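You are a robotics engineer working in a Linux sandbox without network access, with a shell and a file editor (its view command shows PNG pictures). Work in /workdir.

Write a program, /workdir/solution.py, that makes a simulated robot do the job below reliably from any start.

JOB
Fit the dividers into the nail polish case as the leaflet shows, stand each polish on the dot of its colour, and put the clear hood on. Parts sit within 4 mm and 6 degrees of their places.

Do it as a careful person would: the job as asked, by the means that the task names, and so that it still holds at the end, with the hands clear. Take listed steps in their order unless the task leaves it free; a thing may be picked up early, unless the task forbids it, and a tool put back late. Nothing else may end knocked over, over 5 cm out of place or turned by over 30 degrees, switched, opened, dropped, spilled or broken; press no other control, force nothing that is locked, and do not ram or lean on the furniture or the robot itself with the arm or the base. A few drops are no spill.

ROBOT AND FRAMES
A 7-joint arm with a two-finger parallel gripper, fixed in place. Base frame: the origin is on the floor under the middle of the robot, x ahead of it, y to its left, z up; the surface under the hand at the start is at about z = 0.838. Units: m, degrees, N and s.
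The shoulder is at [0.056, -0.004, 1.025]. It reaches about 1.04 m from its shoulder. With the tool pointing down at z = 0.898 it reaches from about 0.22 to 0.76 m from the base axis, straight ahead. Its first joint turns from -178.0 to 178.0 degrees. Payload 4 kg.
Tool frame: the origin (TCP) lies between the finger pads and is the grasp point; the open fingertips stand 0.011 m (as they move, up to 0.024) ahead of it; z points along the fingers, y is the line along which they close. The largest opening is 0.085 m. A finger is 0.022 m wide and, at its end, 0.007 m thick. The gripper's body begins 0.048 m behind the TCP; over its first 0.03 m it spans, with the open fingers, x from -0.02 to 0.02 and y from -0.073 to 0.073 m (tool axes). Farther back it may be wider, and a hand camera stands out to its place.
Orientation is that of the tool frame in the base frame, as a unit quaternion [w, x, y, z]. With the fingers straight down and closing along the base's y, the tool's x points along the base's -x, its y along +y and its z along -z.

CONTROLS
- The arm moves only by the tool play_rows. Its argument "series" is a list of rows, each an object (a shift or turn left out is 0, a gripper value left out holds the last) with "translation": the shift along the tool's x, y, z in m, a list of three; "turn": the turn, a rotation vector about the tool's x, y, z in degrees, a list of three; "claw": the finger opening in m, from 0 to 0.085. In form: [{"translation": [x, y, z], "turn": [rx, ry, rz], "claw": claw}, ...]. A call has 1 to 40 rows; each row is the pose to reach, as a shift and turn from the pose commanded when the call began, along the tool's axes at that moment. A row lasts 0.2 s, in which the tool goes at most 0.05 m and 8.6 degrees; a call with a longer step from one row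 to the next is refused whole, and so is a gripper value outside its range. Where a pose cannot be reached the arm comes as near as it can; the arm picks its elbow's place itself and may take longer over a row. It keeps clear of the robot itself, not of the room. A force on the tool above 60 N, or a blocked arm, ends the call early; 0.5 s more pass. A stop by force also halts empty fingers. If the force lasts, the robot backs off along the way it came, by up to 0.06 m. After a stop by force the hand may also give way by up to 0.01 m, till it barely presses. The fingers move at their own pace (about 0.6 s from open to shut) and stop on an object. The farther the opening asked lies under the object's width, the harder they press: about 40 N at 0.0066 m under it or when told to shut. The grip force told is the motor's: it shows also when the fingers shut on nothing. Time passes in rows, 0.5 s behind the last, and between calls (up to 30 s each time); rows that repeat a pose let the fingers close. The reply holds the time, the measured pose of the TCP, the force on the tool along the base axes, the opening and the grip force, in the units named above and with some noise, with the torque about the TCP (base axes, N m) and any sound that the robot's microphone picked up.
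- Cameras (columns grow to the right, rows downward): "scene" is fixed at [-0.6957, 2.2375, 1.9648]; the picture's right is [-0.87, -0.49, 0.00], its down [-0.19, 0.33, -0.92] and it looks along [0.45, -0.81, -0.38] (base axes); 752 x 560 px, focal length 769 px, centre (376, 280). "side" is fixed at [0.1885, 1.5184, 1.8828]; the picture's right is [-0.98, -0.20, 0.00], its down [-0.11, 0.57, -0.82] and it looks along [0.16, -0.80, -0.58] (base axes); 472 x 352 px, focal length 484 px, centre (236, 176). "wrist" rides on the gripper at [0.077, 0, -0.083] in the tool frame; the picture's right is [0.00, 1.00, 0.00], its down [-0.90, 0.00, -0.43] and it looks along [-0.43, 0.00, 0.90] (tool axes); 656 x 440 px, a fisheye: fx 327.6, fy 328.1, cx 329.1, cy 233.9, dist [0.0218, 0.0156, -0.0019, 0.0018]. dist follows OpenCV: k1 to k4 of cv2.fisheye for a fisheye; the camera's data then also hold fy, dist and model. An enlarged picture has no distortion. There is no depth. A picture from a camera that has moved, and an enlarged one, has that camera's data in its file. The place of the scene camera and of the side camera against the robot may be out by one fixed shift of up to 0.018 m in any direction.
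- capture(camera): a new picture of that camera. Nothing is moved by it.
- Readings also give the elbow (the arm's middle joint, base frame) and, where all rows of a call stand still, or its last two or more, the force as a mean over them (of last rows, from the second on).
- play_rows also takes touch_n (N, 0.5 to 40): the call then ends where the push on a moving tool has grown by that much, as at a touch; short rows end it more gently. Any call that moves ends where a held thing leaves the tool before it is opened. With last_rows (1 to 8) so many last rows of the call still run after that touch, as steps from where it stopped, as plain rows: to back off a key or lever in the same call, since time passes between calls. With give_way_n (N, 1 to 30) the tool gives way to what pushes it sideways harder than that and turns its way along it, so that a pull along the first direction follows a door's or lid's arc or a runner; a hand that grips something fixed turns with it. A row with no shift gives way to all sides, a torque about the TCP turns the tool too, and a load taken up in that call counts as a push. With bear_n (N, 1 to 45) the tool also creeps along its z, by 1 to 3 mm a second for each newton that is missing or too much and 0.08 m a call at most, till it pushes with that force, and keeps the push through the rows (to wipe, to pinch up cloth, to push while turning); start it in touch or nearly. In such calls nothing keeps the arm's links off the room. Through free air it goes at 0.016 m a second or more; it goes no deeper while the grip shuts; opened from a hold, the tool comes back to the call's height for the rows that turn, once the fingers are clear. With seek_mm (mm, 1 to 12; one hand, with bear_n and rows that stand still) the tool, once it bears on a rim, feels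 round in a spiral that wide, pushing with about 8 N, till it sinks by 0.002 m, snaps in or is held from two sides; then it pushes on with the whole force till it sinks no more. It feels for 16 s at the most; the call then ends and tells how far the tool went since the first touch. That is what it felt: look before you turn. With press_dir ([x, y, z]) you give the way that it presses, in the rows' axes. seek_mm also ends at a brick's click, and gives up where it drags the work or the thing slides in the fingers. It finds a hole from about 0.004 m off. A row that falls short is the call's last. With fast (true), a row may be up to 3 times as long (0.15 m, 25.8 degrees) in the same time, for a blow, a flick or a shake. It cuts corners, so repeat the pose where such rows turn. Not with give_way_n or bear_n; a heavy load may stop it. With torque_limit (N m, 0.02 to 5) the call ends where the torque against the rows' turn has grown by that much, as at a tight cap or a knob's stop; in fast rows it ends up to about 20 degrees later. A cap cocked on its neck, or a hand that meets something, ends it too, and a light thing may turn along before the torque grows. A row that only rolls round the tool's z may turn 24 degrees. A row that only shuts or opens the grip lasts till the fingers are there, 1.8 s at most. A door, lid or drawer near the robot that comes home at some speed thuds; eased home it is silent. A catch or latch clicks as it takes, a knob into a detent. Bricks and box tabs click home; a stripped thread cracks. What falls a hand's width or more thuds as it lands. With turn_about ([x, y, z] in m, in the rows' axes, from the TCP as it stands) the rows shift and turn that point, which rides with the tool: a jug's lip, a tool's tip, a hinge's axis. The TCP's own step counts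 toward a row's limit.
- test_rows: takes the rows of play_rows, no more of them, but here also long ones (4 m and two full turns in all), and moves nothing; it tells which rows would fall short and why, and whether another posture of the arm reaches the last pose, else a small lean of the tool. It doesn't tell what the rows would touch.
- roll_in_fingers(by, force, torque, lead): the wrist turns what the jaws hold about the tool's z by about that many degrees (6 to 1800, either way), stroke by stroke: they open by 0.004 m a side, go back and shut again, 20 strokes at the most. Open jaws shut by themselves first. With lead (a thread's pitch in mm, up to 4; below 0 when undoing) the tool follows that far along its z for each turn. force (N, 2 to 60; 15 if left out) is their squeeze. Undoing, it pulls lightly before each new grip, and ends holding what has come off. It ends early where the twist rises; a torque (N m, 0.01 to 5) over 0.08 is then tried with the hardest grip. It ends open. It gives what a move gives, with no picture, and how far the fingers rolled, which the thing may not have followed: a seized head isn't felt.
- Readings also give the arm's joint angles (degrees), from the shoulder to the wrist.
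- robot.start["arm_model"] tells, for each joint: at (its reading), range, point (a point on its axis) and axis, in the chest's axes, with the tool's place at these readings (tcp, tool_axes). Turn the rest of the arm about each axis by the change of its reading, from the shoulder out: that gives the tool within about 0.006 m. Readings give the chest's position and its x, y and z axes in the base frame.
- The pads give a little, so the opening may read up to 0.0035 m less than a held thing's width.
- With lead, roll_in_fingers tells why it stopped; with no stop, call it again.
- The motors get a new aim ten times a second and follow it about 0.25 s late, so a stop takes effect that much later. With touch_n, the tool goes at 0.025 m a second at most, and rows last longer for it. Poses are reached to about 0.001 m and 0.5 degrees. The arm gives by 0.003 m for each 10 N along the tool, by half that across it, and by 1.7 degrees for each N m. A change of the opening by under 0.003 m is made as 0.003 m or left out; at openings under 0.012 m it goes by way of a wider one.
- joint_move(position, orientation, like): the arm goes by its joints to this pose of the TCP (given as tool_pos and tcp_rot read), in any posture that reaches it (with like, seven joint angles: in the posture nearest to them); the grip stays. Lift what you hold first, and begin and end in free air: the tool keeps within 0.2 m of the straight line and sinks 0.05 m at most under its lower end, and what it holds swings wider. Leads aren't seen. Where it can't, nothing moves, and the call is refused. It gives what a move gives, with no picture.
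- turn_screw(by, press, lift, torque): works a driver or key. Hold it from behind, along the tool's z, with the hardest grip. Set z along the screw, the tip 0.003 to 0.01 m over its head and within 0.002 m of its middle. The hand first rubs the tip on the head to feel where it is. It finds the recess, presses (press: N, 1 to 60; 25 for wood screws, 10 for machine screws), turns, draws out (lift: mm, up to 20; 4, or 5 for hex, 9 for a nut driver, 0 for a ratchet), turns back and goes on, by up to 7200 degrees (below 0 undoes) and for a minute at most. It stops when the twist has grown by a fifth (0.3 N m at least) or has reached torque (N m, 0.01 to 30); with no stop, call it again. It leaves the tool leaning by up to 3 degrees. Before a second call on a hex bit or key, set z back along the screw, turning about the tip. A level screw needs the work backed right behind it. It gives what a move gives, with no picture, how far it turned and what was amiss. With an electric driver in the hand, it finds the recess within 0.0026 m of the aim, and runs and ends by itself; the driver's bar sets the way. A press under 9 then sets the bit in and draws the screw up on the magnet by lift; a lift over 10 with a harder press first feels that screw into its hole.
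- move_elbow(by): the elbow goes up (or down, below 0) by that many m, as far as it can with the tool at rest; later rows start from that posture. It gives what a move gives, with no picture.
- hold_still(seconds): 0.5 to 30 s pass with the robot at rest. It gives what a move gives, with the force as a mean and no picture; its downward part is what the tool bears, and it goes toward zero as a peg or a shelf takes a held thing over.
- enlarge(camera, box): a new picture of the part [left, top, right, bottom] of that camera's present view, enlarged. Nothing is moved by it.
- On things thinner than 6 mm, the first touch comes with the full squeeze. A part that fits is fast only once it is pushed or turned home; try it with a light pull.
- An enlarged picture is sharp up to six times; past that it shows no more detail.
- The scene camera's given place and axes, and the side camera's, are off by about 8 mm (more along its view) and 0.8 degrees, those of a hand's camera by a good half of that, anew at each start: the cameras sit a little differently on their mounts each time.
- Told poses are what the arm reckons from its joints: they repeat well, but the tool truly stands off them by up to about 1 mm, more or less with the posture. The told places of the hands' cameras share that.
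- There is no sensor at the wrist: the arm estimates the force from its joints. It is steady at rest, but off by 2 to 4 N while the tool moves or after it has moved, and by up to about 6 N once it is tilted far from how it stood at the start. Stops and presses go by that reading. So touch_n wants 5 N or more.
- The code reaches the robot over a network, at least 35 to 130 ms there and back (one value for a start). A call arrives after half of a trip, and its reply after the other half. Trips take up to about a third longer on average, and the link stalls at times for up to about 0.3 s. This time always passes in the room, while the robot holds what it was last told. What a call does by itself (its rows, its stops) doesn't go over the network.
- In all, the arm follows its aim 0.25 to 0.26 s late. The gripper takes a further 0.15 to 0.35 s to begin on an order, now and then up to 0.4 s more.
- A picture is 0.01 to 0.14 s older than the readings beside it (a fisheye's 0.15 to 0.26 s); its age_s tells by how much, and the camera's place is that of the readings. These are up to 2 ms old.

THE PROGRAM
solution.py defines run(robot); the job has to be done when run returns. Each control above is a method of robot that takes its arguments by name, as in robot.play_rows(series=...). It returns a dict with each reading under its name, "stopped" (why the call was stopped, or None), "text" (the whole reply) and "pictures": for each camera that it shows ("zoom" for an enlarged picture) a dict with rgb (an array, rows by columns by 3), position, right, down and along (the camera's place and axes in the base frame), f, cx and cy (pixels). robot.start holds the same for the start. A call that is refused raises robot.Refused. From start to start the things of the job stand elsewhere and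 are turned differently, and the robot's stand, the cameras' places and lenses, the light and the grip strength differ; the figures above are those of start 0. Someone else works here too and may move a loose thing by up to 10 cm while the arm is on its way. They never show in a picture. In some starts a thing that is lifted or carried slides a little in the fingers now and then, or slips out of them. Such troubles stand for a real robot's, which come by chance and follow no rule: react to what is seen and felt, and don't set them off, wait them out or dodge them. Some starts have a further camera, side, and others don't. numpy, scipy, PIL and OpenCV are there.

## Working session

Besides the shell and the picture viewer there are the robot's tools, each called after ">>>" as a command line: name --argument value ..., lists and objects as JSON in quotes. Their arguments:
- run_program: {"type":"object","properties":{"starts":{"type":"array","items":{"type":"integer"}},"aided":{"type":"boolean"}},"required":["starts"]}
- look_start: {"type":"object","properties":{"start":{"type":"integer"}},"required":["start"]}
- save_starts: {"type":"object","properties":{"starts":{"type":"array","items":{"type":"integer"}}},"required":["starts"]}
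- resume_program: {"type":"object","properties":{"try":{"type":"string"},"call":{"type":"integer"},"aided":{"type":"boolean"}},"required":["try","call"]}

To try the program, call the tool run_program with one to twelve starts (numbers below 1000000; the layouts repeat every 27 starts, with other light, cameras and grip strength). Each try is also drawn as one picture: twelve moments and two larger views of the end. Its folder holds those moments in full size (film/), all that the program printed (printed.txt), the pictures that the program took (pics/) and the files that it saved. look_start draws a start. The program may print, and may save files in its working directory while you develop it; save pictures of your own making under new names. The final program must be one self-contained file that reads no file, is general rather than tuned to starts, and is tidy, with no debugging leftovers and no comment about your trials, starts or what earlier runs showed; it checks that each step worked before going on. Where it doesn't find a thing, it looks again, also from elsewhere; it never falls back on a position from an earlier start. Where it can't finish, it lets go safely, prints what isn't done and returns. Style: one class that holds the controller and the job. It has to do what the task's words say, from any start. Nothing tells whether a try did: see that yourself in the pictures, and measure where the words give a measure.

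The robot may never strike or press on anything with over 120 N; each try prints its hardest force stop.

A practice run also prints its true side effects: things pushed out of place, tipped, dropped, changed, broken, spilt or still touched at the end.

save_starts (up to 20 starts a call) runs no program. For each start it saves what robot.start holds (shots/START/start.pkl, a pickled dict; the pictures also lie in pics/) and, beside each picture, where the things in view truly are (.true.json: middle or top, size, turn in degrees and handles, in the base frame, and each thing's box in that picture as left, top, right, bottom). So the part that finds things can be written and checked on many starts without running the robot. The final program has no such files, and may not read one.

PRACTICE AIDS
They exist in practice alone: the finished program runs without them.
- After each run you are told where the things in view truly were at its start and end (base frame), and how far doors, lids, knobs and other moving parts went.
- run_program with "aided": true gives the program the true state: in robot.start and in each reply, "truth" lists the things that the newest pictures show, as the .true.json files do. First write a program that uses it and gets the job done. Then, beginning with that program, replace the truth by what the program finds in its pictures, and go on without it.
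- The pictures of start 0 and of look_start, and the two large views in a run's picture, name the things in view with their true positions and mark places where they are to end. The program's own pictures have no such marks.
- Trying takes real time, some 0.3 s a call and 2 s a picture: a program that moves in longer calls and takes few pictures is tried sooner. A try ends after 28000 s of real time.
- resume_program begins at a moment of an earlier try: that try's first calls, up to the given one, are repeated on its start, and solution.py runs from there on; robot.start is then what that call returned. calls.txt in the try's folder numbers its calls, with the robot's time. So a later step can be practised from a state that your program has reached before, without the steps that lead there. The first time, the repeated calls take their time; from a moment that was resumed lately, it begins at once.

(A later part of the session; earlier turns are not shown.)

```bash
cd /workdir && cat src/c_find.py src/d_room.py
```

```text
# ------------------------------------------------------------------ finding things

def patch(half, count, middle=(0.0, 0.0)):
    xs, ys = (np.linspace(-h, h, n) + m for h, n, m in zip(half, count, middle))
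    return corners(xs, ys, (0.0,))[:, :2]


def border(half, count=5):
    points = patch(half, (count, count))
    return points[np.any(abs(points) >= np.array(half) - 1e-9, axis=1)]


def outline_of(name):
    if name in DOTS:
        return polish_outline
    if name in LENGTH:
        return lambda eye: divider_outline(eye, name)
    return hood_outline if name == 'hood' else case_outline


def cues_of(name):
    outline = outline_of(name)
    if name in DOTS:
        return [(outline, name, 1.0), (outline, 'edges', 0.6)]
    if name == 'hood':
        return [(outline, 'tint', 1.0), (outline, 'edges', 0.4), (knob_outline, 'edges', 0.6)]
    return [(outline, 'edges', 1.0)] + [(dots_outline, 'light', 1.0)] * (name == 'case')


def nearest_views(views, point, count):
    showing = [view for view in views if sample(view.clear, project(view, point[None]))[0] > 0.99]
    return sorted(showing, key=lambda view: np.linalg.norm(view.place - point))[:count]


def find_case(views, centre, reach, seated=()):
    pattern = [(colour, FLOOR + 0.034 * (colour in seated), PITCH * np.array([DOTS[colour]]), 0.1) for colour in DOTS]
    pattern += [('white', FLOOR + WALL, border(RIM - 0.002), 0.5), ('dark', FLOOR + WALL, border(RIM - 0.002), -0.3),
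                ('dark', FLOOR, border(BASE - 0.003), 0.3), ('dark', FLOOR, patch(PITCH * 1.5, (4, 4)) * 0.9, 0.3)]
    found = []
    for score, x, y, yaw in scan(views, pattern, centre, reach, np.radians(np.arange(0, 360, 3)), 2, 0.003):
        guess = flat_pose(x, y, FLOOR, yaw)
        inside = {name: guess @ seat_of(name) for name in seated if name != 'hood'}
        frame, support = fit([hidden(view, inside) for view in nearest_views(views, guess[:3, 3], 4)], guess,
                             cues_of('case'), [3, 3, 0.01, 0.01, 0.01, 2.5])
        found.append((score * support, frame))
    return sorted(found, key=lambda item: -item[0])


def find_row(views, case):
    """A frame on the middle line of the polishes' board, level with the case, with y away from the robot."""
    pattern = [('wood', BOARD, border((0.135, 0.075), 7), 1.0), ('wood', BOARD, patch((0.1, 0.04), (5, 3)), 1.0),
               ('wood', BOARD, border((0.155, 0.095), 7), -1.0)]
    _, x, y, yaw = scan(views, pattern, case[:3, 3], 0.4, np.radians(np.arange(0, 180, 3)), 1, 0.006)[0]
    row = flat_pose(x, y, COUNTER, yaw + np.pi * (heading(yaw + np.pi / 2) @ (case[:3, 3] - SHOULDER) < 0))
    return shifted(row, row[:3, 0] * (row[:3, 0] @ (case[:3, 3] - row[:3, 3])))


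def find_hood(views, centre, reach):
    top, knob = COUNTER + 0.004 + HOOD[2], COUNTER + KNOB_TOP - 0.002
    pattern = [('brass', knob, patch((0.006, 0.006), (3, 3)), 0.6), ('brass', knob, border((0.025, 0.025), 3), -0.6),
               ('tint', top, border(HOOD[:2] - 0.006, 6), 2.0), ('tint', top, border(HOOD[:2] + 0.008, 6), -1.5),
               ('tint', top, patch((0.04, 0.04), (2, 2)), 0.5)]
    found = []
    for _, x, y, yaw in scan(views, pattern, centre, reach, np.radians(np.arange(0, 180, 3)), 5, 0.003):
        near = nearest_views(views, np.array([x, y, top]), 3)
        for turn in (0, np.pi / 2):
            frame, support = fit(near, flat_pose(x, y, COUNTER + 0.004, yaw + turn), cues_of('hood'), [4, 4, 4, 0.3, 0.3, 3])
            found.append((support * ramp(contrast(near, frame, knob_outline, 'brass', 0.002), -0.3, 0.3), frame))
    return sorted(found, key=lambda item: -item[0])


def find_dividers(views, kind, centre, reach, count):
    half = LENGTH[kind] / 2
    pattern = [(kind, BOARD + height, patch((half - 0.004, 0), (12, 1)), 0.5) for height in (0.02, 0.03)]
    pattern += [(kind, BOARD + 0.032, patch((half - 0.004, 0.014), (8, 2)), -0.8),
                (kind, BOARD + 0.03, patch((half + 0.006, 0), (2, 1)), -0.2)]
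    found = []
    for _, x, y, yaw in scan(views, pattern, centre, reach, np.radians(np.arange(0, 180, 2)), count):
        near = nearest_views(views, np.array([x, y, BOARD]), 3)
        ground = BOARD if plan_map(near, 'wood', carry(flat_pose(x, y, 0, yaw), ring(0 * UP, 0.03, 12)[:, :3]), BOARD).mean() > 0.15 else COUNTER
        frame, support = fit(near, flat_pose(x, y, ground, yaw), cues_of(kind), [4, 3, 0.5, 2, 0.1, 2])
        found.append((support * ramp(contrast(near, frame, outline_of(kind), kind, 0.002), -0.1, 0.4), frame))
    return sorted(found, key=lambda item: -item[0])


def lying_polish(middle, angle, ground=COUNTER):
    """The pose of a bottle that lies with its body's middle at this place, its cap toward the angle."""
    return pose(level(middle, ground + 0.0147) - MIDDLE[2] * heading(angle), along(heading(angle)))


def settled(kind, frame):
    """A part's pose made exact where it nearly lies, or a bottle nearly stands, on the counter, a board or the case's floor."""
    middle = carry(frame, MIDDLE)
    for ground in (COUNTER, BOARD, FLOOR):
        if kind in LENGTH:
            if abs(frame[2, 1]) > 0.99 and abs(middle[2] - PLATE / 2 - ground) < 0.0025:
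                long_side, face = heading(azimuth(frame[:3, 0])), np.sign(frame[2, 1]) * UP
                axes = np.column_stack([long_side, face, np.cross(long_side, face)])
                return pose(level(middle, ground + PLATE / 2) - axes @ MIDDLE, axes)
        elif tilt_of(frame) < 6 and abs(frame[2, 3] - ground) < 0.0039:
            return flat_pose(*(middle + 0.02 * frame[:3, 2])[:2], ground, 0.0)
        elif abs(tilt_of(frame) - 90) < 7 and abs(middle[2] - 0.0147 - ground) < 0.004:
            return lying_polish(middle, azimuth(frame[:3, 2]), ground)
    return frame if kind in LENGTH else pose(frame[:3, 3], along(frame[:3, 2]))


def has_fallen(name, frame):
    """Whether a part is a divider that stands neither in the rack, nor in the case, nor on the counter."""
    return kind_of(name) in LENGTH and (tilt_of(frame) > 3 or frame[2, 3] > FLOOR + 0.002)


def doubt_about(name, frame):
    """How far a resting part may be from its known pose, in mm and degrees along and about its own axes."""
    if has_fallen(name, frame):
        return [1.5, 0.5, 1.5, 0.05, 1.5, 0.05] if abs(frame[2, 1]) > 0.9999 else [1.5, 1.5, 1.5, 3, 1.5, 1.5]
    if name not in DOTS:
        return [3, 3, 0.3, 0.1, 0.1, 2] if name == 'hood' else [0.7, 2, 0.05, 1, 0.05, 1.5]
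    if tilt_of(frame) < 1:
        return [3, 3, 0.05, 0.01, 0.01, 0.01]
    return [3, 0.3, 4, 0.3, 5, 0.01] if abs(tilt_of(frame) - 90) < 0.1 else [2, 2, 2, 4, 4, 0.01]


def circle(radius, count=8):
    return ring(np.zeros(3), radius, count)[:, :2]


def polish_at(views, colour, spot, ground):
    """The best (score, pose) of a bottle that stands, leans or lies near the spot."""
    standing = [(colour, ground + 0.016, patch((0.008, 0.008), (3, 3)), 1.0), (colour, ground + 0.016, circle(0.026), -1.0),
                (colour, ground + 0.06, circle(0.003, 4), 0.7), (colour, ground + 0.06, circle(0.02), -0.7)]
    lying = [(colour, ground + 0.015, points, weight) for points, weight in (
        (patch((0.011, 0.01), (3, 3)), 1.0), (patch((0.013, 0.003), (4, 2), (0.038, 0)), 0.8),
        (patch((0.012, 0.022), (3, 2)), -0.7), (patch((0.012, 0.015), (3, 2), (0.04, 0)), -0.7),
        (patch((0.044, 0.005), (2, 3), (0.02, 0)), -0.4))]

    def judged(guess, spread):
        frame, support = fit(views, guess, cues_of(colour), spread)
        return support * contrast(views, frame, polish_outline, colour), frame

    _, x, y, _ = scan(views, standing, spot, 0.03, [0.0], 1)[0]
    found = [judged(flat_pose(x, y, ground, 0.0), [3, 3, 4, 0.01, 0.01, 0.01])]
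    _, x, y, yaw = scan(views, lying, spot, 0.03, np.radians(np.arange(0, 360, 10)), 1)[0]
    found.append(judged(lying_polish([x, y], yaw, ground), [3, 4, 3, 0.5, 7, 0.01]))
    leaning = [judged(frame, [3, 3, 3, 10, 10, 0.01]) for _, frame in found]
    return max(found + [(0.8 * score, frame) for score, frame in leaning], key=lambda item: item[0])


def find_polish(views, colour, centre, reach, others, ground=COUNTER + 0.004):
    step = 0.003
    grid = plan_grid(centre[:2] - reach - 0.03, centre[:2] + reach + 0.03, step)
    paint = blur(plan_map(views, colour, grid, ground + 0.016), 0.005 / step)
    wide = cv2.morphologyEx(paint, cv2.MORPH_OPEN, cv2.getStructuringElement(cv2.MORPH_ELLIPSE, (17, 17)))
    blobs = paint - wide
    for name, frame in others.items():
        half = bounds(name).max(0)[:2] + 0.01 * (name not in DOTS)
        blobs *= np.any(abs(carry(np.linalg.inv(frame), grid + frame[2, 3] * UP)[..., :2]) > half, -1) | (name in DOTS)
    blobs = blur(blobs, 0.005 / step)[10:-10, 10:-10]
    spots = [level(grid[j + 10, i + 10], ground + 0.016) for j, i in peaks(blobs, 12 if colour == 'white' else 4, int(0.04 / step))
             if blobs[j, i] > max(0.25 * blobs.max(), 0.03)]
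    found = [polish_at(near, colour, spot, ground) for spot in spots if (near := nearest_views(views, spot, 6))]
    return sorted(found, key=lambda item: -item[0])


def painted(view, kind, points):
    """Above 0 where the view shows a fallen part's colour at the points, below 0 where it shows another."""
    pixels = project(view, points)
    return (sample(layer(view, 'slate' if kind == 'grey' else kind), pixels) - 0.35) * sample(view.clear, pixels)


def overlap(views, kind, middles, axes):
    """For each pose of a part: how much of its silhouette lies on its colour, less how much does not."""
    total = 0.0
    for low, high, radius in solids(kind):
        size = high - low + 1.7 * radius
        spans = [np.linspace(-0.5, 0.5, 2 * min(int(side / 0.012), 8) + 3)[1::2] * side for side in size]
        points = middles[:, None] + ((low + high) / 2 - MIDDLE + corners(*spans)) @ np.swapaxes(axes, 1, 2)
        for view in views:
            area = abs(np.einsum('nij,ni->nj', axes, unit(view.place - middles))) @ (size.prod() / size)
            total += np.sqrt(area) * painted(view, kind, points).mean(1)
    return total


def guess_fallen(views, kind, centre, reach):
    """Rough poses, the best first, of a divider or bottle that may lie any way round near the centre."""
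    random = np.random.default_rng(0)
    middles = level(centre, COUNTER) + random.uniform([-reach, -reach, 0.0], [reach, reach, 0.09], (30000, 3))
    paint = sum(painted(view, kind, middles) + 0.35 for view in views) * random.uniform(0.6, 1, len(middles))
    middles = middles[np.argsort(-paint)[:1500]].repeat(4, 0)
    angles = random.uniform(-np.pi, np.pi, (len(middles), 3)) * [1, 0.1 if kind in LENGTH else 0.5, 1]
    axes = Rotation.from_euler('ZYX', angles).as_matrix()
    merit = overlap(views, kind, middles, axes)
    for step, count in zip(0.8 ** np.arange(12), [80] * 3 + [30] * 9):
        parents = np.argsort(-merit)[:count].repeat(30)
        sway = step * random.standard_normal((len(parents), 6)) * random.uniform(0, 1, (len(parents), 1))
        sway[::30] = 0
        middles = middles[parents] + 0.012 * sway[:, :3]
        axes = axes[parents] @ Rotation.from_rotvec(sway[:, 3:] * ([0.7, 0.25, 0.25] if kind in LENGTH else 0.7)).as_matrix()
        merit = overlap(views, kind, middles, axes) - (middles[:, 2] < COUNTER)
        best = 30 * np.arange(count) + merit.reshape(count, 30).argmax(1)
        middles, axes, merit = middles[best], axes[best], merit[best]
    kept = []
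    for k in np.argsort(-merit):
        if all(np.linalg.norm(middles[k] - middles[other]) > 0.008 for other in kept):
            kept.append(k)
    return [pose(middles[k] - axes[k] @ MIDDLE, axes[k]) for k in kept[:4]]


def find_fallen(views, kind, centre, reach, others):
    """The best (score, pose) of a divider or bottle in any pose near the centre, also upright in a cell of the case."""
    masked = [hidden(view, {name: frame for name, frame in others.items() if kind_of(name) == kind}) for view in views]
    guesses, balls, found = guess_fallen(masked, kind, centre, reach), thing_balls(kind), []

    def judged(frame, spreads):
        for spread in spreads:
            frame, support = fit(views, frame, cues_of(kind), spread, frame @ pose(MIDDLE, np.eye(3)))
        points = carry(frame, balls[:, :3])
        gaps = np.min([points[:, 2] - COUNTER] + [distance_to(*other, points) for other in others.items()], 0) - balls[:, 3]
        colour = contrast(masked, frame, outline_of(kind), 'slate' if kind == 'grey' else kind, 0.002)
        return support * colour * ramp(gaps.min(), -0.01, -0.005), frame

    if kind in LENGTH:
        guesses += [nudged(guess, [0, 0, WALL, np.pi, 0, 0]) for guess in guesses]
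    elif np.linalg.norm(others['case'][:2, 3] - centre[:2]) < reach:
        found = [judged(others['case'] @ seat_of(cell), [[3, 3, 0.05, 0.01, 0.01, 0.01]]) for cell in DOTS]
    found = [(1.5 * score, frame) for score, frame in found]
    found += [judged(guess, [[3, 3, 3, 7, 4, 3], [1, 1, 1, 2, 1, 1]]) for guess in guesses]
    return max(found, key=lambda item: item[0])


def find_held(view, name, frame, width):
    """The pose of a part in the fingers, where it may have slid down or swung, and how well that is borne out."""
    kind, across, clear = kind_of(name), view.tool[:3, 1], view.clear.copy()
    gap = project(view, carry(view.tool, corners((-0.085, 0.03), (-width / 2 - 0.0004, width / 2 + 0.0004), (-0.005, 0.03))))
    cv2.fillConvexPoly(clear, cv2.convexHull(gap.round().astype(np.int32)), 1)
    view, cues = Record(**{**vars(view), 'clear': clear}), cues_of(kind)
    if width == PLATE:
        cues = [(outline_of(kind), 'edges', 0.3), (lambda eye: divider_ends(eye, kind), 'edges', 5.0)]
    elif kind in DOTS:
        cues = [(polish_outline, 'edges', 1.0), (collar_outline, 'edges', 1.0)]
    ahead = unit(np.cross(across, UP))
    pivot = pose(carry(view.tool, (reach_of_tips(width) - 0.01) * UP), np.column_stack([ahead, across, np.cross(ahead, across)]))
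    return fit([view], frame, cues, [0.8, 0.3, 4, 0.2, 1.5, 0.3], pivot)


# ------------------------------------------------------------------ free space

def foot_points(view, z):
    """Where each pixel's ray meets the plane at z."""
    rows, columns = view.clear.shape
    x, y = np.meshgrid((np.arange(columns) - view.cx) / view.fx, (np.arange(rows) - view.cy) / view.fy)
    depth = np.ones_like(x)
    if view.dist is not None:
        angle = radius = np.maximum(np.hypot(x, y), 1e-9)
        for _ in range(4):
            angle = radius / np.polyval([*view.dist[::-1], 1.0], angle ** 2)
        depth = radius / np.tan(angle)
    rays = np.stack([x, y, depth], -1) @ view.axes.T
    return view.place[:2] + rays[..., :2] * (z - view.place[2]) / np.minimum(rays[..., 2:], -1e-3)


def counter_grid(row, step):
    return carry(row, plan_grid((-0.66, -0.36), (0.66, 0.3), step)).astype(np.float32) * np.float32([1, 1, 0])


def grid_index(grid, points):
    steps = (np.array([grid[0, -1], grid[-1, 0]]) - grid[0, 0]) / (np.array(grid.shape[1::-1])[:, None] - 1)
    return (points[..., :2] - grid[0, 0, :2]) @ np.linalg.inv(steps[:, :2])


def grid_lookup(image, grid, points):
    return sample(image, grid_index(grid, points))


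def tidied(mask, operation, size):
    return cv2.morphologyEx(mask.astype(np.uint8), operation, np.ones((size, size), np.uint8)) > 0


def mark_ground(views, row):
    """Mark where each view shows the bare counter: there its grain agrees with that in another view."""
    grid = counter_grid(row, 0.0015)
    grains = []
    for view in views:
        pixels = project(view, grid + COUNTER * UP)
        flat = sample(blur(layer(view, 'edges')[..., 0], view.fx / 700), pixels)
        grain = blur(flat, 0.7) - blur(flat, 2.5)
        grain /= np.sqrt(blur(grain * grain, 2.0)) + 0.004
        dx, dy = cv2.Sobel(grain, -1, 1, 0), cv2.Sobel(grain, -1, 0, 1)
        xx, xy, yy = blur(dx * dx, 3.0), blur(dx * dy, 3.0), blur(dy * dy, 3.0)
        grains.append(grain * (np.hypot(xx - yy, 2 * xy) < 0.85 * (xx + yy)) * (sample(view.clear, pixels) > 0.99))
    for view, grain in zip(views, grains):
        match = np.zeros_like(grain)
        for other, other_grain in zip(views, grains):
            if np.linalg.norm(view.place - other.place) > 0.03:
                match = np.maximum(match, blur(grain * other_grain, 3.0))
        bare = tidied(tidied(match > 0.4, cv2.MORPH_OPEN, 7), cv2.MORPH_CLOSE, 7)
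        plain = ramp(hsv_of(view)[1], 0.35, 0.25)
        view.ground, view.token = grid_lookup(bare, grid, foot_points(view, COUNTER)) * plain > 0.5, object()


def kind_of(name):
    return name.split()[0]


def solids(name):
    """A thing as boxes (low, high, 0) and rounded rods (end, end, radius) in its own axes."""
    kind = kind_of(name)
    if kind in DOTS:
        return [(0.011 * UP, 0.021 * UP, 0.0155), (0.035 * UP, 0.066 * UP, 0.0085)]
    if kind in LENGTH:
        half = np.array([LENGTH[kind], PLATE]) / 2
        return [(level(-half, 0.0), level(half, WALL), 0)]
    if kind == 'hood':
        return [(level(-HOOD, 0.0), HOOD, 0), (HOOD[2] * UP, (KNOB_TOP - 0.008) * UP, KNOB + 0.001)]
    if kind == 'rack':
        return [(np.array([x - 0.005, -0.008, 0.0]), np.array([x + 0.005, 0.008, 0.012]), 0) for x in (-0.04, 0.04)]
    if kind == 'bump':
        return [(np.array([-0.011, -0.004, 0.0]), np.array([0.011, 0.004, 0.003]), 0)]
    inner = RIM - PLATE
    walls = [(-RIM, [-inner[0], RIM[1]]), ([inner[0], -RIM[1]], RIM), (-RIM, [RIM[0], -inner[1]]), ([-RIM[0], inner[1]], RIM)]
    return [(level(-BASE, -0.012), level(BASE, 0.0), 0)] + [(level(a, 0.0), level(b, WALL), 0) for a, b in walls]


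def distance_to(name, frame, points):
    local, gaps = carry(np.linalg.inv(frame), points), []
    for low, high, radius in solids(name):
        beyond = np.maximum(low - local, local - high)
        gaps.append(np.linalg.norm(np.maximum(beyond, 0), axis=-1) + np.minimum(beyond.max(-1), 0) - radius)
    return np.min(gaps, 0)


def bounds(name, margin=0.0):
    parts = solids(name)
    low, high = np.min([a - r for a, _, r in parts], 0), np.max([b + r for _, b, r in parts], 0)
    return corners(*zip(low - margin, high + margin))


def hidden(view, things):
    """The view without the parts of it that these things cover."""
    clear = view.clear.copy()
    for name, frame in things.items():
        for low, high, radius in solids(name):
            pixels = project(view, carry(frame, corners(*zip(low - radius - 0.001, high + radius + 0.001))))
            cv2.fillConvexPoly(clear, cv2.convexHull(np.clip(pixels, -2e4, 2e4).astype(np.int32)), 0)
    return Record(**{**vars(view), 'clear': clear})


def thing_balls(name):
    """A thing as balls (x, y, z, radius) in its own axes."""
    balls = []
    for low, high, radius in solids(name):
        spans = [np.linspace(a, b, 1 + int((b - a) / 0.03) + (b - a > 0.005)) if radius else
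                 np.linspace(a + 0.002, b - 0.002, 1 + int((b - a) / 0.025)) for a, b in zip(low, high)]
        balls += [[*point, radius or 0.002] for point in corners(*spans)]
    return np.array(balls)


def hand_balls(opening):
    """The gripper, its camera and the wrist as balls (x, y, z, radius) in the tool's axes."""
    y, tip = opening / 2, reach_of_tips(opening)
    pivot = np.array([0.007, y + 0.0255, tip - 0.051, 0.008])
    knee = np.array([0.008, 0.0555 + 0.08 * opening, -0.064 - 0.28 * opening, 0.009])
    quarter = [[0.0095, y + 0.0015, tip - 0.0015, 0.0015], [0.0095, y + 0.006, tip - 0.0015, 0.0015],
               *([0.006, y + 0.003 + back / 7, tip - back, 0.005] for back in np.arange(0.006, 0.04, 0.008)),
               [0.005, y + 0.013, tip - 0.043, 0.008], [0.012, y + 0.007, tip - 0.046, 0.008],
               pivot, (pivot + knee) / 2, knee, [0.012, 0.02, -0.072, 0.014]]
    middle = [[0, 0.014, -0.098, 0.03], [0.082, 0.008, -0.094, 0.024], [0.062, 0.024, -0.165, 0.027]]
    single = [[0.05, 0, -0.112, 0.02], [-0.043, 0, -0.107, 0.023],
              *([0, 0, -back, 0.045] for back in (0.135, 0.17, 0.21, 0.26, 0.31))]
    return np.vstack([np.array(quarter) * [i, j, 1, 1] for i in (-1, 1) for j in (-1, 1)]
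                     + [np.array(middle) * [1, j, 1, 1] for j in (-1, 1)] + [single])


def new_room(row):
    """An unexplored map of the space over the counter. Its near side and its top count as free."""
    step = 0.006
    grid = counter_grid(row, step)
    heights = COUNTER + step * np.arange(2, 54)
    back = (grid - row[:3, 3]) @ row[:3, 1]
    near = (back < -0.19) | (np.linalg.norm(grid[..., :2] - SHOULDER[:2], axis=-1) < 0.36)
    return Record(row=row, step=step, grid=grid, heights=heights, free=near | (back < 0.17) & (heights[:, None, None] > 1.125),
                  wall=back > 0.17, counter=np.zeros(near.shape, bool), board=np.zeros(near.shape, bool), gaps=None, fixed={})


def carve(room, views, things):
    """Free the space through which the views see the counter, a board or a thing of the job."""
    grid = room.grid
    boards = plan_map(views, 'wood', grid, BOARD) > 0.35
    for name, frame in things.items():
        if abs(frame[2, 3] - BOARD) < 0.002 and tilt_of(frame) < 5:
            boards |= distance_to(name, frame, grid + (BOARD + 0.015) * UP) < 0.008
    room.board |= tidied(tidied(tidied(boards, cv2.MORPH_OPEN, 3), cv2.MORPH_CLOSE, 9), cv2.MORPH_OPEN, 9)
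    for view in views:
        room.counter |= sample(layer(view, 'ground'), project(view, grid + COUNTER * UP)) > 0.5
        lowest = np.where(layer(view, 'ground') > 0.5, COUNTER, 9).astype(np.float32)
        lowest[(layer(view, 'wood') > 0.25) & (grid_lookup(room.board, grid, foot_points(view, BOARD)) > 0.5)] = COUNTER
        for name, frame in things.items():
            box = carry(frame, bounds(name))
            inside = np.zeros(lowest.shape, np.uint8)
            cv2.fillConvexPoly(inside, cv2.convexHull(np.clip(project(view, box), -2e4, 2e4).astype(np.int32)), 1)
            inside = (inside > 0) & (layer(view, name) > 0.5 if name in DOTS else True)
            lowest[inside] = np.minimum(lowest[inside], box[:, 2].max())
        lowest[view.clear < 0.5] = 9
        lowest = cv2.morphologyEx(lowest, cv2.MORPH_OPEN, np.ones((5, 5), np.uint8))
        for k, z in enumerate(room.heights):
            room.free[k] |= sample(9 - lowest, project(view, grid + z * UP)) > 9 - z
    room.free[room.heights < 0.96] |= room.board
    for name, frame in things.items():
        spot = np.linalg.norm(grid[..., :2] - frame[:2, 3], axis=-1) < 0.14
        points = grid[spot] + room.heights[:, None, None] * UP
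        local, box = carry(np.linalg.inv(frame), points), bounds(name, 0.02)
        room.free[:, spot] |= (distance_to(name, frame, points) < 0.014 if name in DOTS or tilt_of(frame) > 5
                               else np.all((local > box[0]) & (local < box[-1] + UP), -1))
    solid = np.array([tidied(~free, cv2.MORPH_OPEN, 3 if z > COUNTER + 0.04 else 1) for z, free in zip(room.heights, room.free)])
    for k in np.nonzero(room.heights > 1.03)[0]:
        solid[k] &= tidied(solid[k - 1], cv2.MORPH_DILATE, 1 + 2 * (k % 2)) | room.wall
    labels, _ = ndimage.label(solid)
    solid &= (np.bincount(labels.ravel()) > 60)[labels]
    room.gaps = room.step * (ndimage.distance_transform_edt(~solid) - ndimage.distance_transform_edt(solid)).astype(np.float32)


def room_at(room, things, tools, balls):
    """For each pose, the room that its balls have. Surfaces that are known well count as farther off than they are."""
    points = np.swapaxes(tools[:, :3, :3] @ balls[:, :3].T + tools[:, :3, 3:], 1, 2)
    radii = np.broadcast_to(balls[:, 3], points.shape[:2])
    gap = 5 * (points[..., 2] - radii - COUNTER)
    if room is not None:
        index = [(points[..., 2] - room.heights[0]) / room.step, *np.moveaxis(grid_index(room.grid, points), -1, 0)[::-1]]
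        gap = np.minimum(gap - 5 * (BOARD - COUNTER) * (grid_lookup(room.board, room.grid, points) > 0.3),
                         ndimage.map_coordinates(room.gaps, index, order=1, mode='nearest') - radii)
        things = {**room.fixed, **things}
    for name, frame in things.items():
        close = np.linalg.norm(points - frame[:3, 3], axis=-1) < (0.14 if name in DOTS else 0.2)
        gap[close] = np.minimum(gap[close], 1.7 * (distance_to(name, frame, points[close]) - radii[close]))
    return gap.min(1)


def free_spots(room, things, frame, name, count):
    """Shifts that bring a thing to the barest stretches of the counter within easy reach, the nearer the better."""
    bare = tidied(room.counter, cv2.MORPH_CLOSE, 7) & ~room.board & np.all(room.gaps[:12] > 0, 0)
    for other, place in things.items():
        hull = grid_index(room.grid, carry(place, bounds(other)))
        bare = cv2.fillConvexPoly(bare.astype(np.uint8), cv2.convexHull(hull.round().astype(np.int32)), 0) > 0
    margins = ndimage.distance_transform_edt(np.pad(bare, 1))[1:-1, 1:-1] * room.step
    spots = room.grid[::2, ::2]
    foot = carry(frame, corners(*np.linspace(bounds(name)[0], bounds(name)[-1], 4).T)) - frame[:3, 3]
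    margin = grid_lookup(margins, room.grid, spots[:, :, None] + foot).min(-1)
    merit = (np.minimum(margin, 0.07) - 0.3 * np.maximum(abs(np.linalg.norm((spots - SHOULDER)[..., :2], axis=-1) - 0.47) - 0.08, 0)
             - 0.05 * np.linalg.norm((spots - frame[:3, 3])[..., :2], axis=-1))
    merit[margin < 0.015] = -1
    return [level(spots[j, i] - frame[:3, 3], 0.0) for j, i in peaks(merit, count, 7) if merit[j, i] > -1]
```

```bash
cd /workdir && cat src/e_arm.py src/e_plan.py
```

```text
# ------------------------------------------------------------------ the arm

SHOULDER = np.array([0.06, 0.0, 1.025])
UPPER_ARM, FOREARM, HAND = 0.421, 0.3145, 0.3095


def joints_for(tools):
    """The joint angles, in degrees, that reach a pose, or each of several, with the elbow up."""
    x, y, z = (tools[..., :3, 3] - HAND * tools[..., :3, 2] - SHOULDER).T
    bend = np.arccos(np.clip((x * x + y * y + z * z - UPPER_ARM ** 2 - FOREARM ** 2) / (2 * UPPER_ARM * FOREARM), -1, 1))
    lift = np.arctan2(np.hypot(x, y), z) - np.arctan2(FOREARM * np.sin(bend), UPPER_ARM + FOREARM * np.cos(bend))
    forearm = Rotation.from_euler('ZY', np.stack([np.arctan2(y, x), lift + bend], -1))
    rest = forearm.inv().as_matrix() @ tools[..., :3, :3]
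    return np.degrees([np.arctan2(y, x), lift, 0 * x, bend, -np.arctan2(rest[..., 1, 2], rest[..., 0, 2]),
                       np.arccos(np.clip(rest[..., 2, 2], -1, 1)), -np.arctan2(-rest[..., 2, 1], rest[..., 2, 0])])


def slack(tools):
    """How many degrees the nearest joint keeps from an awkward angle; below 0 the pose is out of reach."""
    first, _, _, elbow, roll, wrist, twist = joints_for(tools)
    return np.min([150 - abs(first), elbow - 16, 140 - elbow, 120 - abs(roll), wrist - 14, 113 - wrist, 160 - abs(twist)], 0)


def straight(start, end, step=0.04, turn=7.0):
    change = turn_of(start[:3, :3].T @ end[:3, :3])
    shift = end[:3, 3] - start[:3, 3]
    count = int(max(np.linalg.norm(shift) / step, np.degrees(np.linalg.norm(change)) / turn)) + 1
    return [pose(start[:3, 3] + part * shift, start[:3, :3] @ spin(part * change))
            for part in np.arange(1, count + 1) / count]


def swung(start, end, step=0.04):
    """Poses round the arm's base from start to end, on which the last joint never has to wrap."""
    def terms(tool):
        offset = tool[:3, 3] - SHOULDER
        return np.array([azimuth(offset), np.hypot(*offset[:2]), offset[2], joints_for(tool)[6],
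                         *(tool[:3, 2] @ spin(azimuth(offset) * UP))])

    first, last = terms(start), terms(end)
    marks = [start]
    for part in np.arange(1, 60) / 60:
        angle, radius, height, twist, *way = first + part * (last - first)
        tool = pose(SHOULDER + radius * heading(angle) + height * UP, spin(angle * UP) @ along(unit(np.array(way))))
        marks.append(nudged(tool, [0, 0, 0, 0, 0, np.radians(joints_for(tool)[6] - twist)]))
    marks.append(end)
    effort = np.cumsum([max(np.linalg.norm(b[:3, 3] - a[:3, 3]) / step,
                            np.degrees(np.linalg.norm(turn_of(a[:3, :3].T @ b[:3, :3]))) / 7.0)
                        for a, b in zip(marks, marks[1:])])
    count = int(effort[-1]) + 1
    poses = []
    for at in np.interp(np.arange(1, count + 1) / count * effort[-1], [0, *effort], np.arange(61))[:-1]:
        a, b = marks[int(at)], marks[int(at) + 1]
        poses.append(pose(a[:3, 3] + at % 1 * (b[:3, 3] - a[:3, 3]),
                          a[:3, :3] @ spin(at % 1 * turn_of(a[:3, :3].T @ b[:3, :3]))))
    return poses + [end]


def eye_pose(place, yaw, lean):
    """The tool's pose that puts the camera at a place; yaw counts from the arm's own direction."""
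    axes = hand_axes(azimuth(place - SHOULDER) + np.radians(yaw), np.radians(lean))
    return pose(place - axes @ CAMERA, axes)


# ------------------------------------------------------------------ planning

SPARE = 0.014
TIGHT = 0.2


def seat_of(name):
    """Where a part belongs, in the case's axes."""
    kind, side = kind_of(name), 1 if name.endswith('1') else -1
    if kind in DOTS:
        return flat_pose(*PITCH * DOTS[kind], 0.0, 0.0)
    if kind == 'grey':
        return flat_pose(0.0, side * SLOT['brown'], 0.0, 0.0)
    return flat_pose(side * SLOT['grey'], 0.0, 0.0, np.pi / 2) if kind == 'brown' else np.eye(4)


def rise_of(name):
    """How high over a place a part is brought before it is lowered."""
    return 0.075 if kind_of(name) in LENGTH else 0.09


def turns_of(name, frame):
    """The turns about its own z that leave a part the same."""
    count = 2 if name not in DOTS else 24 if tilt_of(frame) < 10 else 72
    return np.array([flat_pose(0, 0, 0, 2 * np.pi * k / count) for k in range(count)])


def grasp_at(point, width, inset, axes, cost, dip=0.0):
    """A way to hold a part, with the fingertips by inset beyond a point of it; they go on by dip till they touch down."""
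    return Record(tool=pose(point - (reach_of_tips(width) - inset) * axes[:, 2], axes), width=width, cost=cost, dip=dip)


def grasps_of(name, frame):
    """Ways to hold a part, with the tool's pose in the part's axes."""
    def leaning(lean, yaw=0):
        return hand_axes(np.radians(yaw), np.radians(lean))

    if name == 'hood':
        return [grasp_at((KNOB_TOP - 0.009) * UP, 2 * KNOB, 0.010 - abs(lean) / 7000, leaning(lean, yaw), 0.0)
                for yaw in range(0, 180, 15) for lean in range(-40, 41, 10)]
    if has_fallen(name, frame):
        by_faces = [grasp_at(np.array([x, 0, WALL]), PLATE, inset, leaning(lean), 40 * abs(x) - 60 * inset, 0.0015)
                    for x in (-0.04, 0.0, 0.04) for lean in range(-30, 31, 10) for inset in (0.018, 0.013, 0.008)]
        return by_faces + [grasp_at(MIDDLE + [x, 0, 0], WALL, 0.0, spin([np.pi / 2, 0, 0]) @ leaning(0, yaw), 30 * abs(x), 0.002)
                           for x in np.linspace(-0.05, 0.05, 11) for yaw in (0, 180)]
    if name not in DOTS:
        return [grasp_at((WALL - 0.008) * UP, PLATE, inset, leaning(lean), -60 * inset)
                for lean in range(-30, 31, 5) for inset in (0.014, 0.009)]
    widest = 45 if tilt_of(frame) < 10 else 130
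    grasps = [grasp_at(height * UP, width, inset, leaning(lean), cost - 60 * inset) for lean in range(-widest, widest + 1, 5)
              for height, width, cost in ((0.058, 0.016, 0.0), (0.016, 0.0296, 0.3)) for inset in (0.010, 0.007, 0.004)]
    if tilt_of(frame) > 45:
        grasps += [grasp_at(0.007 * UP, 0.0296, 0.005, leaning(side * lean), 0.6) for side in (-1, 1) for lean in range(115, 181, 5)]
    return grasps


def ease_of(room, things, name, frame, tools, rises, width):
    """How easily the open hand comes down its rise to each pose on a part: 1 is with comfort, 0 means touching."""
    balls = hand_balls(width + SPARE) + [0, 0, reach_of_tips(width) - reach_of_tips(width + SPARE), 0]
    others = {other: place for other, place in things.items() if other != name}
    ease = np.minimum(slack(tools) / 6, 3.0)
    for part in (0.0, 1.0, 0.5, 0.25, 0.75, 0.12):
        alive = ease > TIGHT
        if alive.any():
            raised = tools[alive]
            raised[:, :3, 3] += part * rises[alive]
            ease[alive] = np.min([ease[alive], slack(raised) / 6, room_at(room, others, raised, balls) / 0.01,
                                  3.0 * (room_at(None, {name: frame}, raised, balls) > 0.007)], 0)
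    return ease


def best_turns(room, things, name, frame, grasps, slanting=False):
    """For each grasp of a part at this pose: the best merit, its ease, and the turn of the part that gives it.
    The hand comes straight down or, slanting, along its fingers."""
    turns, found = turns_of(name, frame), []
    for grasp in grasps:
        tools = frame @ turns @ grasp.tool
        rises = -0.12 * tools[:, :3, 2] if slanting else np.tile(rise_of(name) * UP, (len(tools), 1))
        ease = ease_of(room, things, name, frame, tools, rises, grasp.width)
        awkward = (np.degrees(np.arccos(np.clip(-tools[:, 2, 2], -1, 1))) / 35) ** 1.5 + (joints_for(tools)[6] / 130) ** 2
        merit = 10 * np.minimum(ease, 1) + np.minimum(ease, 2) - awkward - 2 * slanting
        k = np.argmax(merit)
        found.append(Record(grasp=grasp, merit=merit[k], ease=ease[k], turn=turns[k], rise=rises[k]))
    return [option for option in found if option.ease > TIGHT]


def plan_move(room, things, name, goals, slanting=False):
    """The best way to take a part to one of the goals, given as (pose, cost), or None."""
    grasps = grasps_of(name, things[name])
    picks = {id(pick.grasp): pick for pick in best_turns(room, things, name, things[name], grasps, slanting)}
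    plans = []
    for goal, cost in goals:
        for put in best_turns(room, things, name, goal, [pick.grasp for pick in picks.values()]):
            pick = picks[id(put.grasp)]
            plans.append(Record(name=name, grasp=put.grasp, pick=pick.turn, rise=pick.rise, put=put.turn, goal=goal,
                                ease=min(pick.ease, put.ease), merit=pick.merit + put.merit - cost - put.grasp.cost))
    return best_of(plans)


def ease_in(plan):
    return plan.ease if plan else 0.0


def best_of(plans):
    return max(filter(None, plans), key=lambda plan: plan.merit, default=None)


def resting_places(room, things, name):
    """Goals on the bare counter: upright, or for a lying bottle also lying another way."""
    frame, others = things[name], {other: place for other, place in things.items() if other != name}
    upright = flat_pose(*frame[:2, 3], COUNTER, azimuth(frame[:3, 0]))
    goals = [(shifted(upright, shift), 1.5 + 3 * np.linalg.norm(shift)) for shift in free_spots(room, others, upright, name, 4)]
    if tilt_of(frame) > 45:
        for turn in (-np.pi / 2, np.pi / 2):
            lying = lying_polish(frame[:3, 3], azimuth(frame[:3, 3] - SHOULDER) + turn)
            goals += [(shifted(lying, shift), 8.0) for shift in free_spots(room, others, lying, name, 1)]
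    return goals


def ledges_of(hood):
    """Poses in which a divider lies flat on the hood, its top edge standing out so far that its faces can be pinched."""
    outs = [heading(k * np.pi / 2) for k in range(4)]
    return [hood @ pose(out * (abs(out) @ HOOD + 0.013 - WALL) + (HOOD[2] + PLATE / 2) * UP,
                        np.column_stack([np.cross(UP, out), UP, out])) for out in outs]


def plan_rescue(room, things, name, seat):
    """The next move for a fallen divider: by its faces to its seat, else by its edges onto the hood,
    which may first have to go to a place with room beside it."""
    def onward(there):
        return plan_move(room, there, name, [(seat, 0.0)], slanting=True)

    plan = onward(things)
    if ease_in(plan) > 0.45 or 'hood' not in things:
        return plan
    for hood, _ in [(things['hood'], 0.0)] + resting_places(room, things, 'hood'):
        there = {**things, 'hood': hood}
        nexts = [(ledge, onward({**there, name: ledge})) for ledge in ledges_of(hood)]
        laying = plan_move(room, there, name, [(ledge, -then.merit) for ledge, then in nexts if ease_in(then) > 0.6], slanting=True)
        if laying and hood is not things['hood']:
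            laying = plan_move(room, things, 'hood', [(hood, 0.0)])
        if ease_in(laying) > max(ease_in(plan), 0.3):
            return laying
    return plan


def plan_shove(room, things, name):
    """The best way to slide a fallen divider lengthwise into the open with the shut fingers, or None."""
    frame, others = things[name], {other: place for other, place in things.items() if other != name}
    half, balls, plans = LENGTH[kind_of(name)] / 2, thing_balls(name), []
    for sign, length in product((-1, 1), (0.03, 0.06, 0.1)):
        way = sign * heading(azimuth(frame[:3, 0]))
        slid = np.array([shifted(frame, part * length * way + 0.008 * UP) for part in np.linspace(0, 1, 8)])
        gaps, ending = room_at(room, others, slid, balls), carry(np.linalg.inv(room.row), slid[-1, :3, 3])
        if gaps.min() < min(gaps[0], 0.0) - 0.004 or ending[1] < -0.2:
            continue
        for height, yaw in product((0.005, 0.011, 0.017, 0.023, 0.029), np.arange(4) * np.pi / 2):
            end = carry(frame, np.array([-sign * half, 0.0, height]))
            start = pose(end - 0.02 * way + reach_of_tips(0.0) * UP, hand_axes(azimuth(way) + yaw))
            tools = np.array([shifted(start, part * shift) for shift in (0.09 * UP, (length + 0.01) * way) for part in np.linspace(0, 1, 9)])
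            ease = min(slack(tools).min() / 6, room_at(room, others, tools, hand_balls(0.0)).min() / 0.01, 1.0)
            plans.append(Record(start=start, shift=(length + 0.01) * way, ease=ease,
                                merit=ease + 8 * length + 10 * min(gaps[-1], 0.03) - 20 * abs(height - WALL / 2)))
    return best_of([plan for plan in plans if plan.ease > TIGHT])


def plan_way(room, things, name, seat):
    """The best plan that brings a part to its seat, if one is given, or else to a better place on the counter."""
    if has_fallen(name, things[name]):
        return plan_rescue(room, things, name, seat)
    goals = [] if seat is None else [(seat, 0.0)]
    plan = plan_move(room, things, name, goals) if goals else None
    if not goals or name in DOTS and ease_in(plan) < 1:
        goals += resting_places(room, things, name)
        plan = plan_move(room, things, name, goals)
    if name in DOTS and ease_in(plan) < 0.8:
        plan = best_of([plan, plan_move(room, things, name, goals, slanting=True)])
    return plan


def plan_route(room, things, start, end, balls):
    """The lowest way from start to end on which the balls keep clear of everything, and its ease."""
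    def drawn_in(tool, z, radius):
        offset = level(tool[:3, 3] - SHOULDER, 0.0)
        return pose(level(SHOULDER + unit(offset) * min(np.linalg.norm(offset), radius), z), tool[:3, :3])

    def upright(tool):
        turn = np.arccos(np.clip(-tool[2, 2], -1, 1)) * unit(np.cross(tool[:3, 2], -UP))
        return pose(tool[:3, 3], spin(turn) @ tool[:3, :3])

    ends = np.array([start, end])
    room_at_ends, leeway = room_at(room, things, ends, balls) - 0.002, min(slack(ends).min() - 3, 3)
    routes = []
    for lift, radius, levelled in product((0.0, 0.03, 0.06, 0.11, 0.18), (1.0, 0.58, 0.48), (False, True)):
        heights = np.maximum(ends[:, 2, 3], min(ends[:, 2, 3].min() + lift, 1.18))
        first, last = (drawn_in(tool, z, radius) for tool, z in zip(ends, heights))
        stops = [first, upright(first), upright(last), last] if levelled else [first, last]
        path = straight(start, first) + [tool for a, b in zip(stops, stops[1:]) for tool in [a] + swung(a, b)]
        path += [last] + straight(last, end)
        dense = np.array([tool for a, b in zip([start] + path, path) for tool in straight(a, b, 0.012, 3.0)])
        wanted = np.minimum(0.035, np.min(room_at_ends + 0.25 * np.linalg.norm(dense[:, None, :3, 3] - ends[:, :3, 3], axis=-1), 1))
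        ease = 1 + min(np.min((room_at(room, things, dense, balls) - wanted) / np.maximum(wanted, 0.01)),
                       (slack(dense).min() - leeway) / 8)
        routes.append((min(ease, 1) - 0.01 * len(routes), path))
        if ease >= 0.95:
            break
    return max(routes, key=lambda route: route[0])
```

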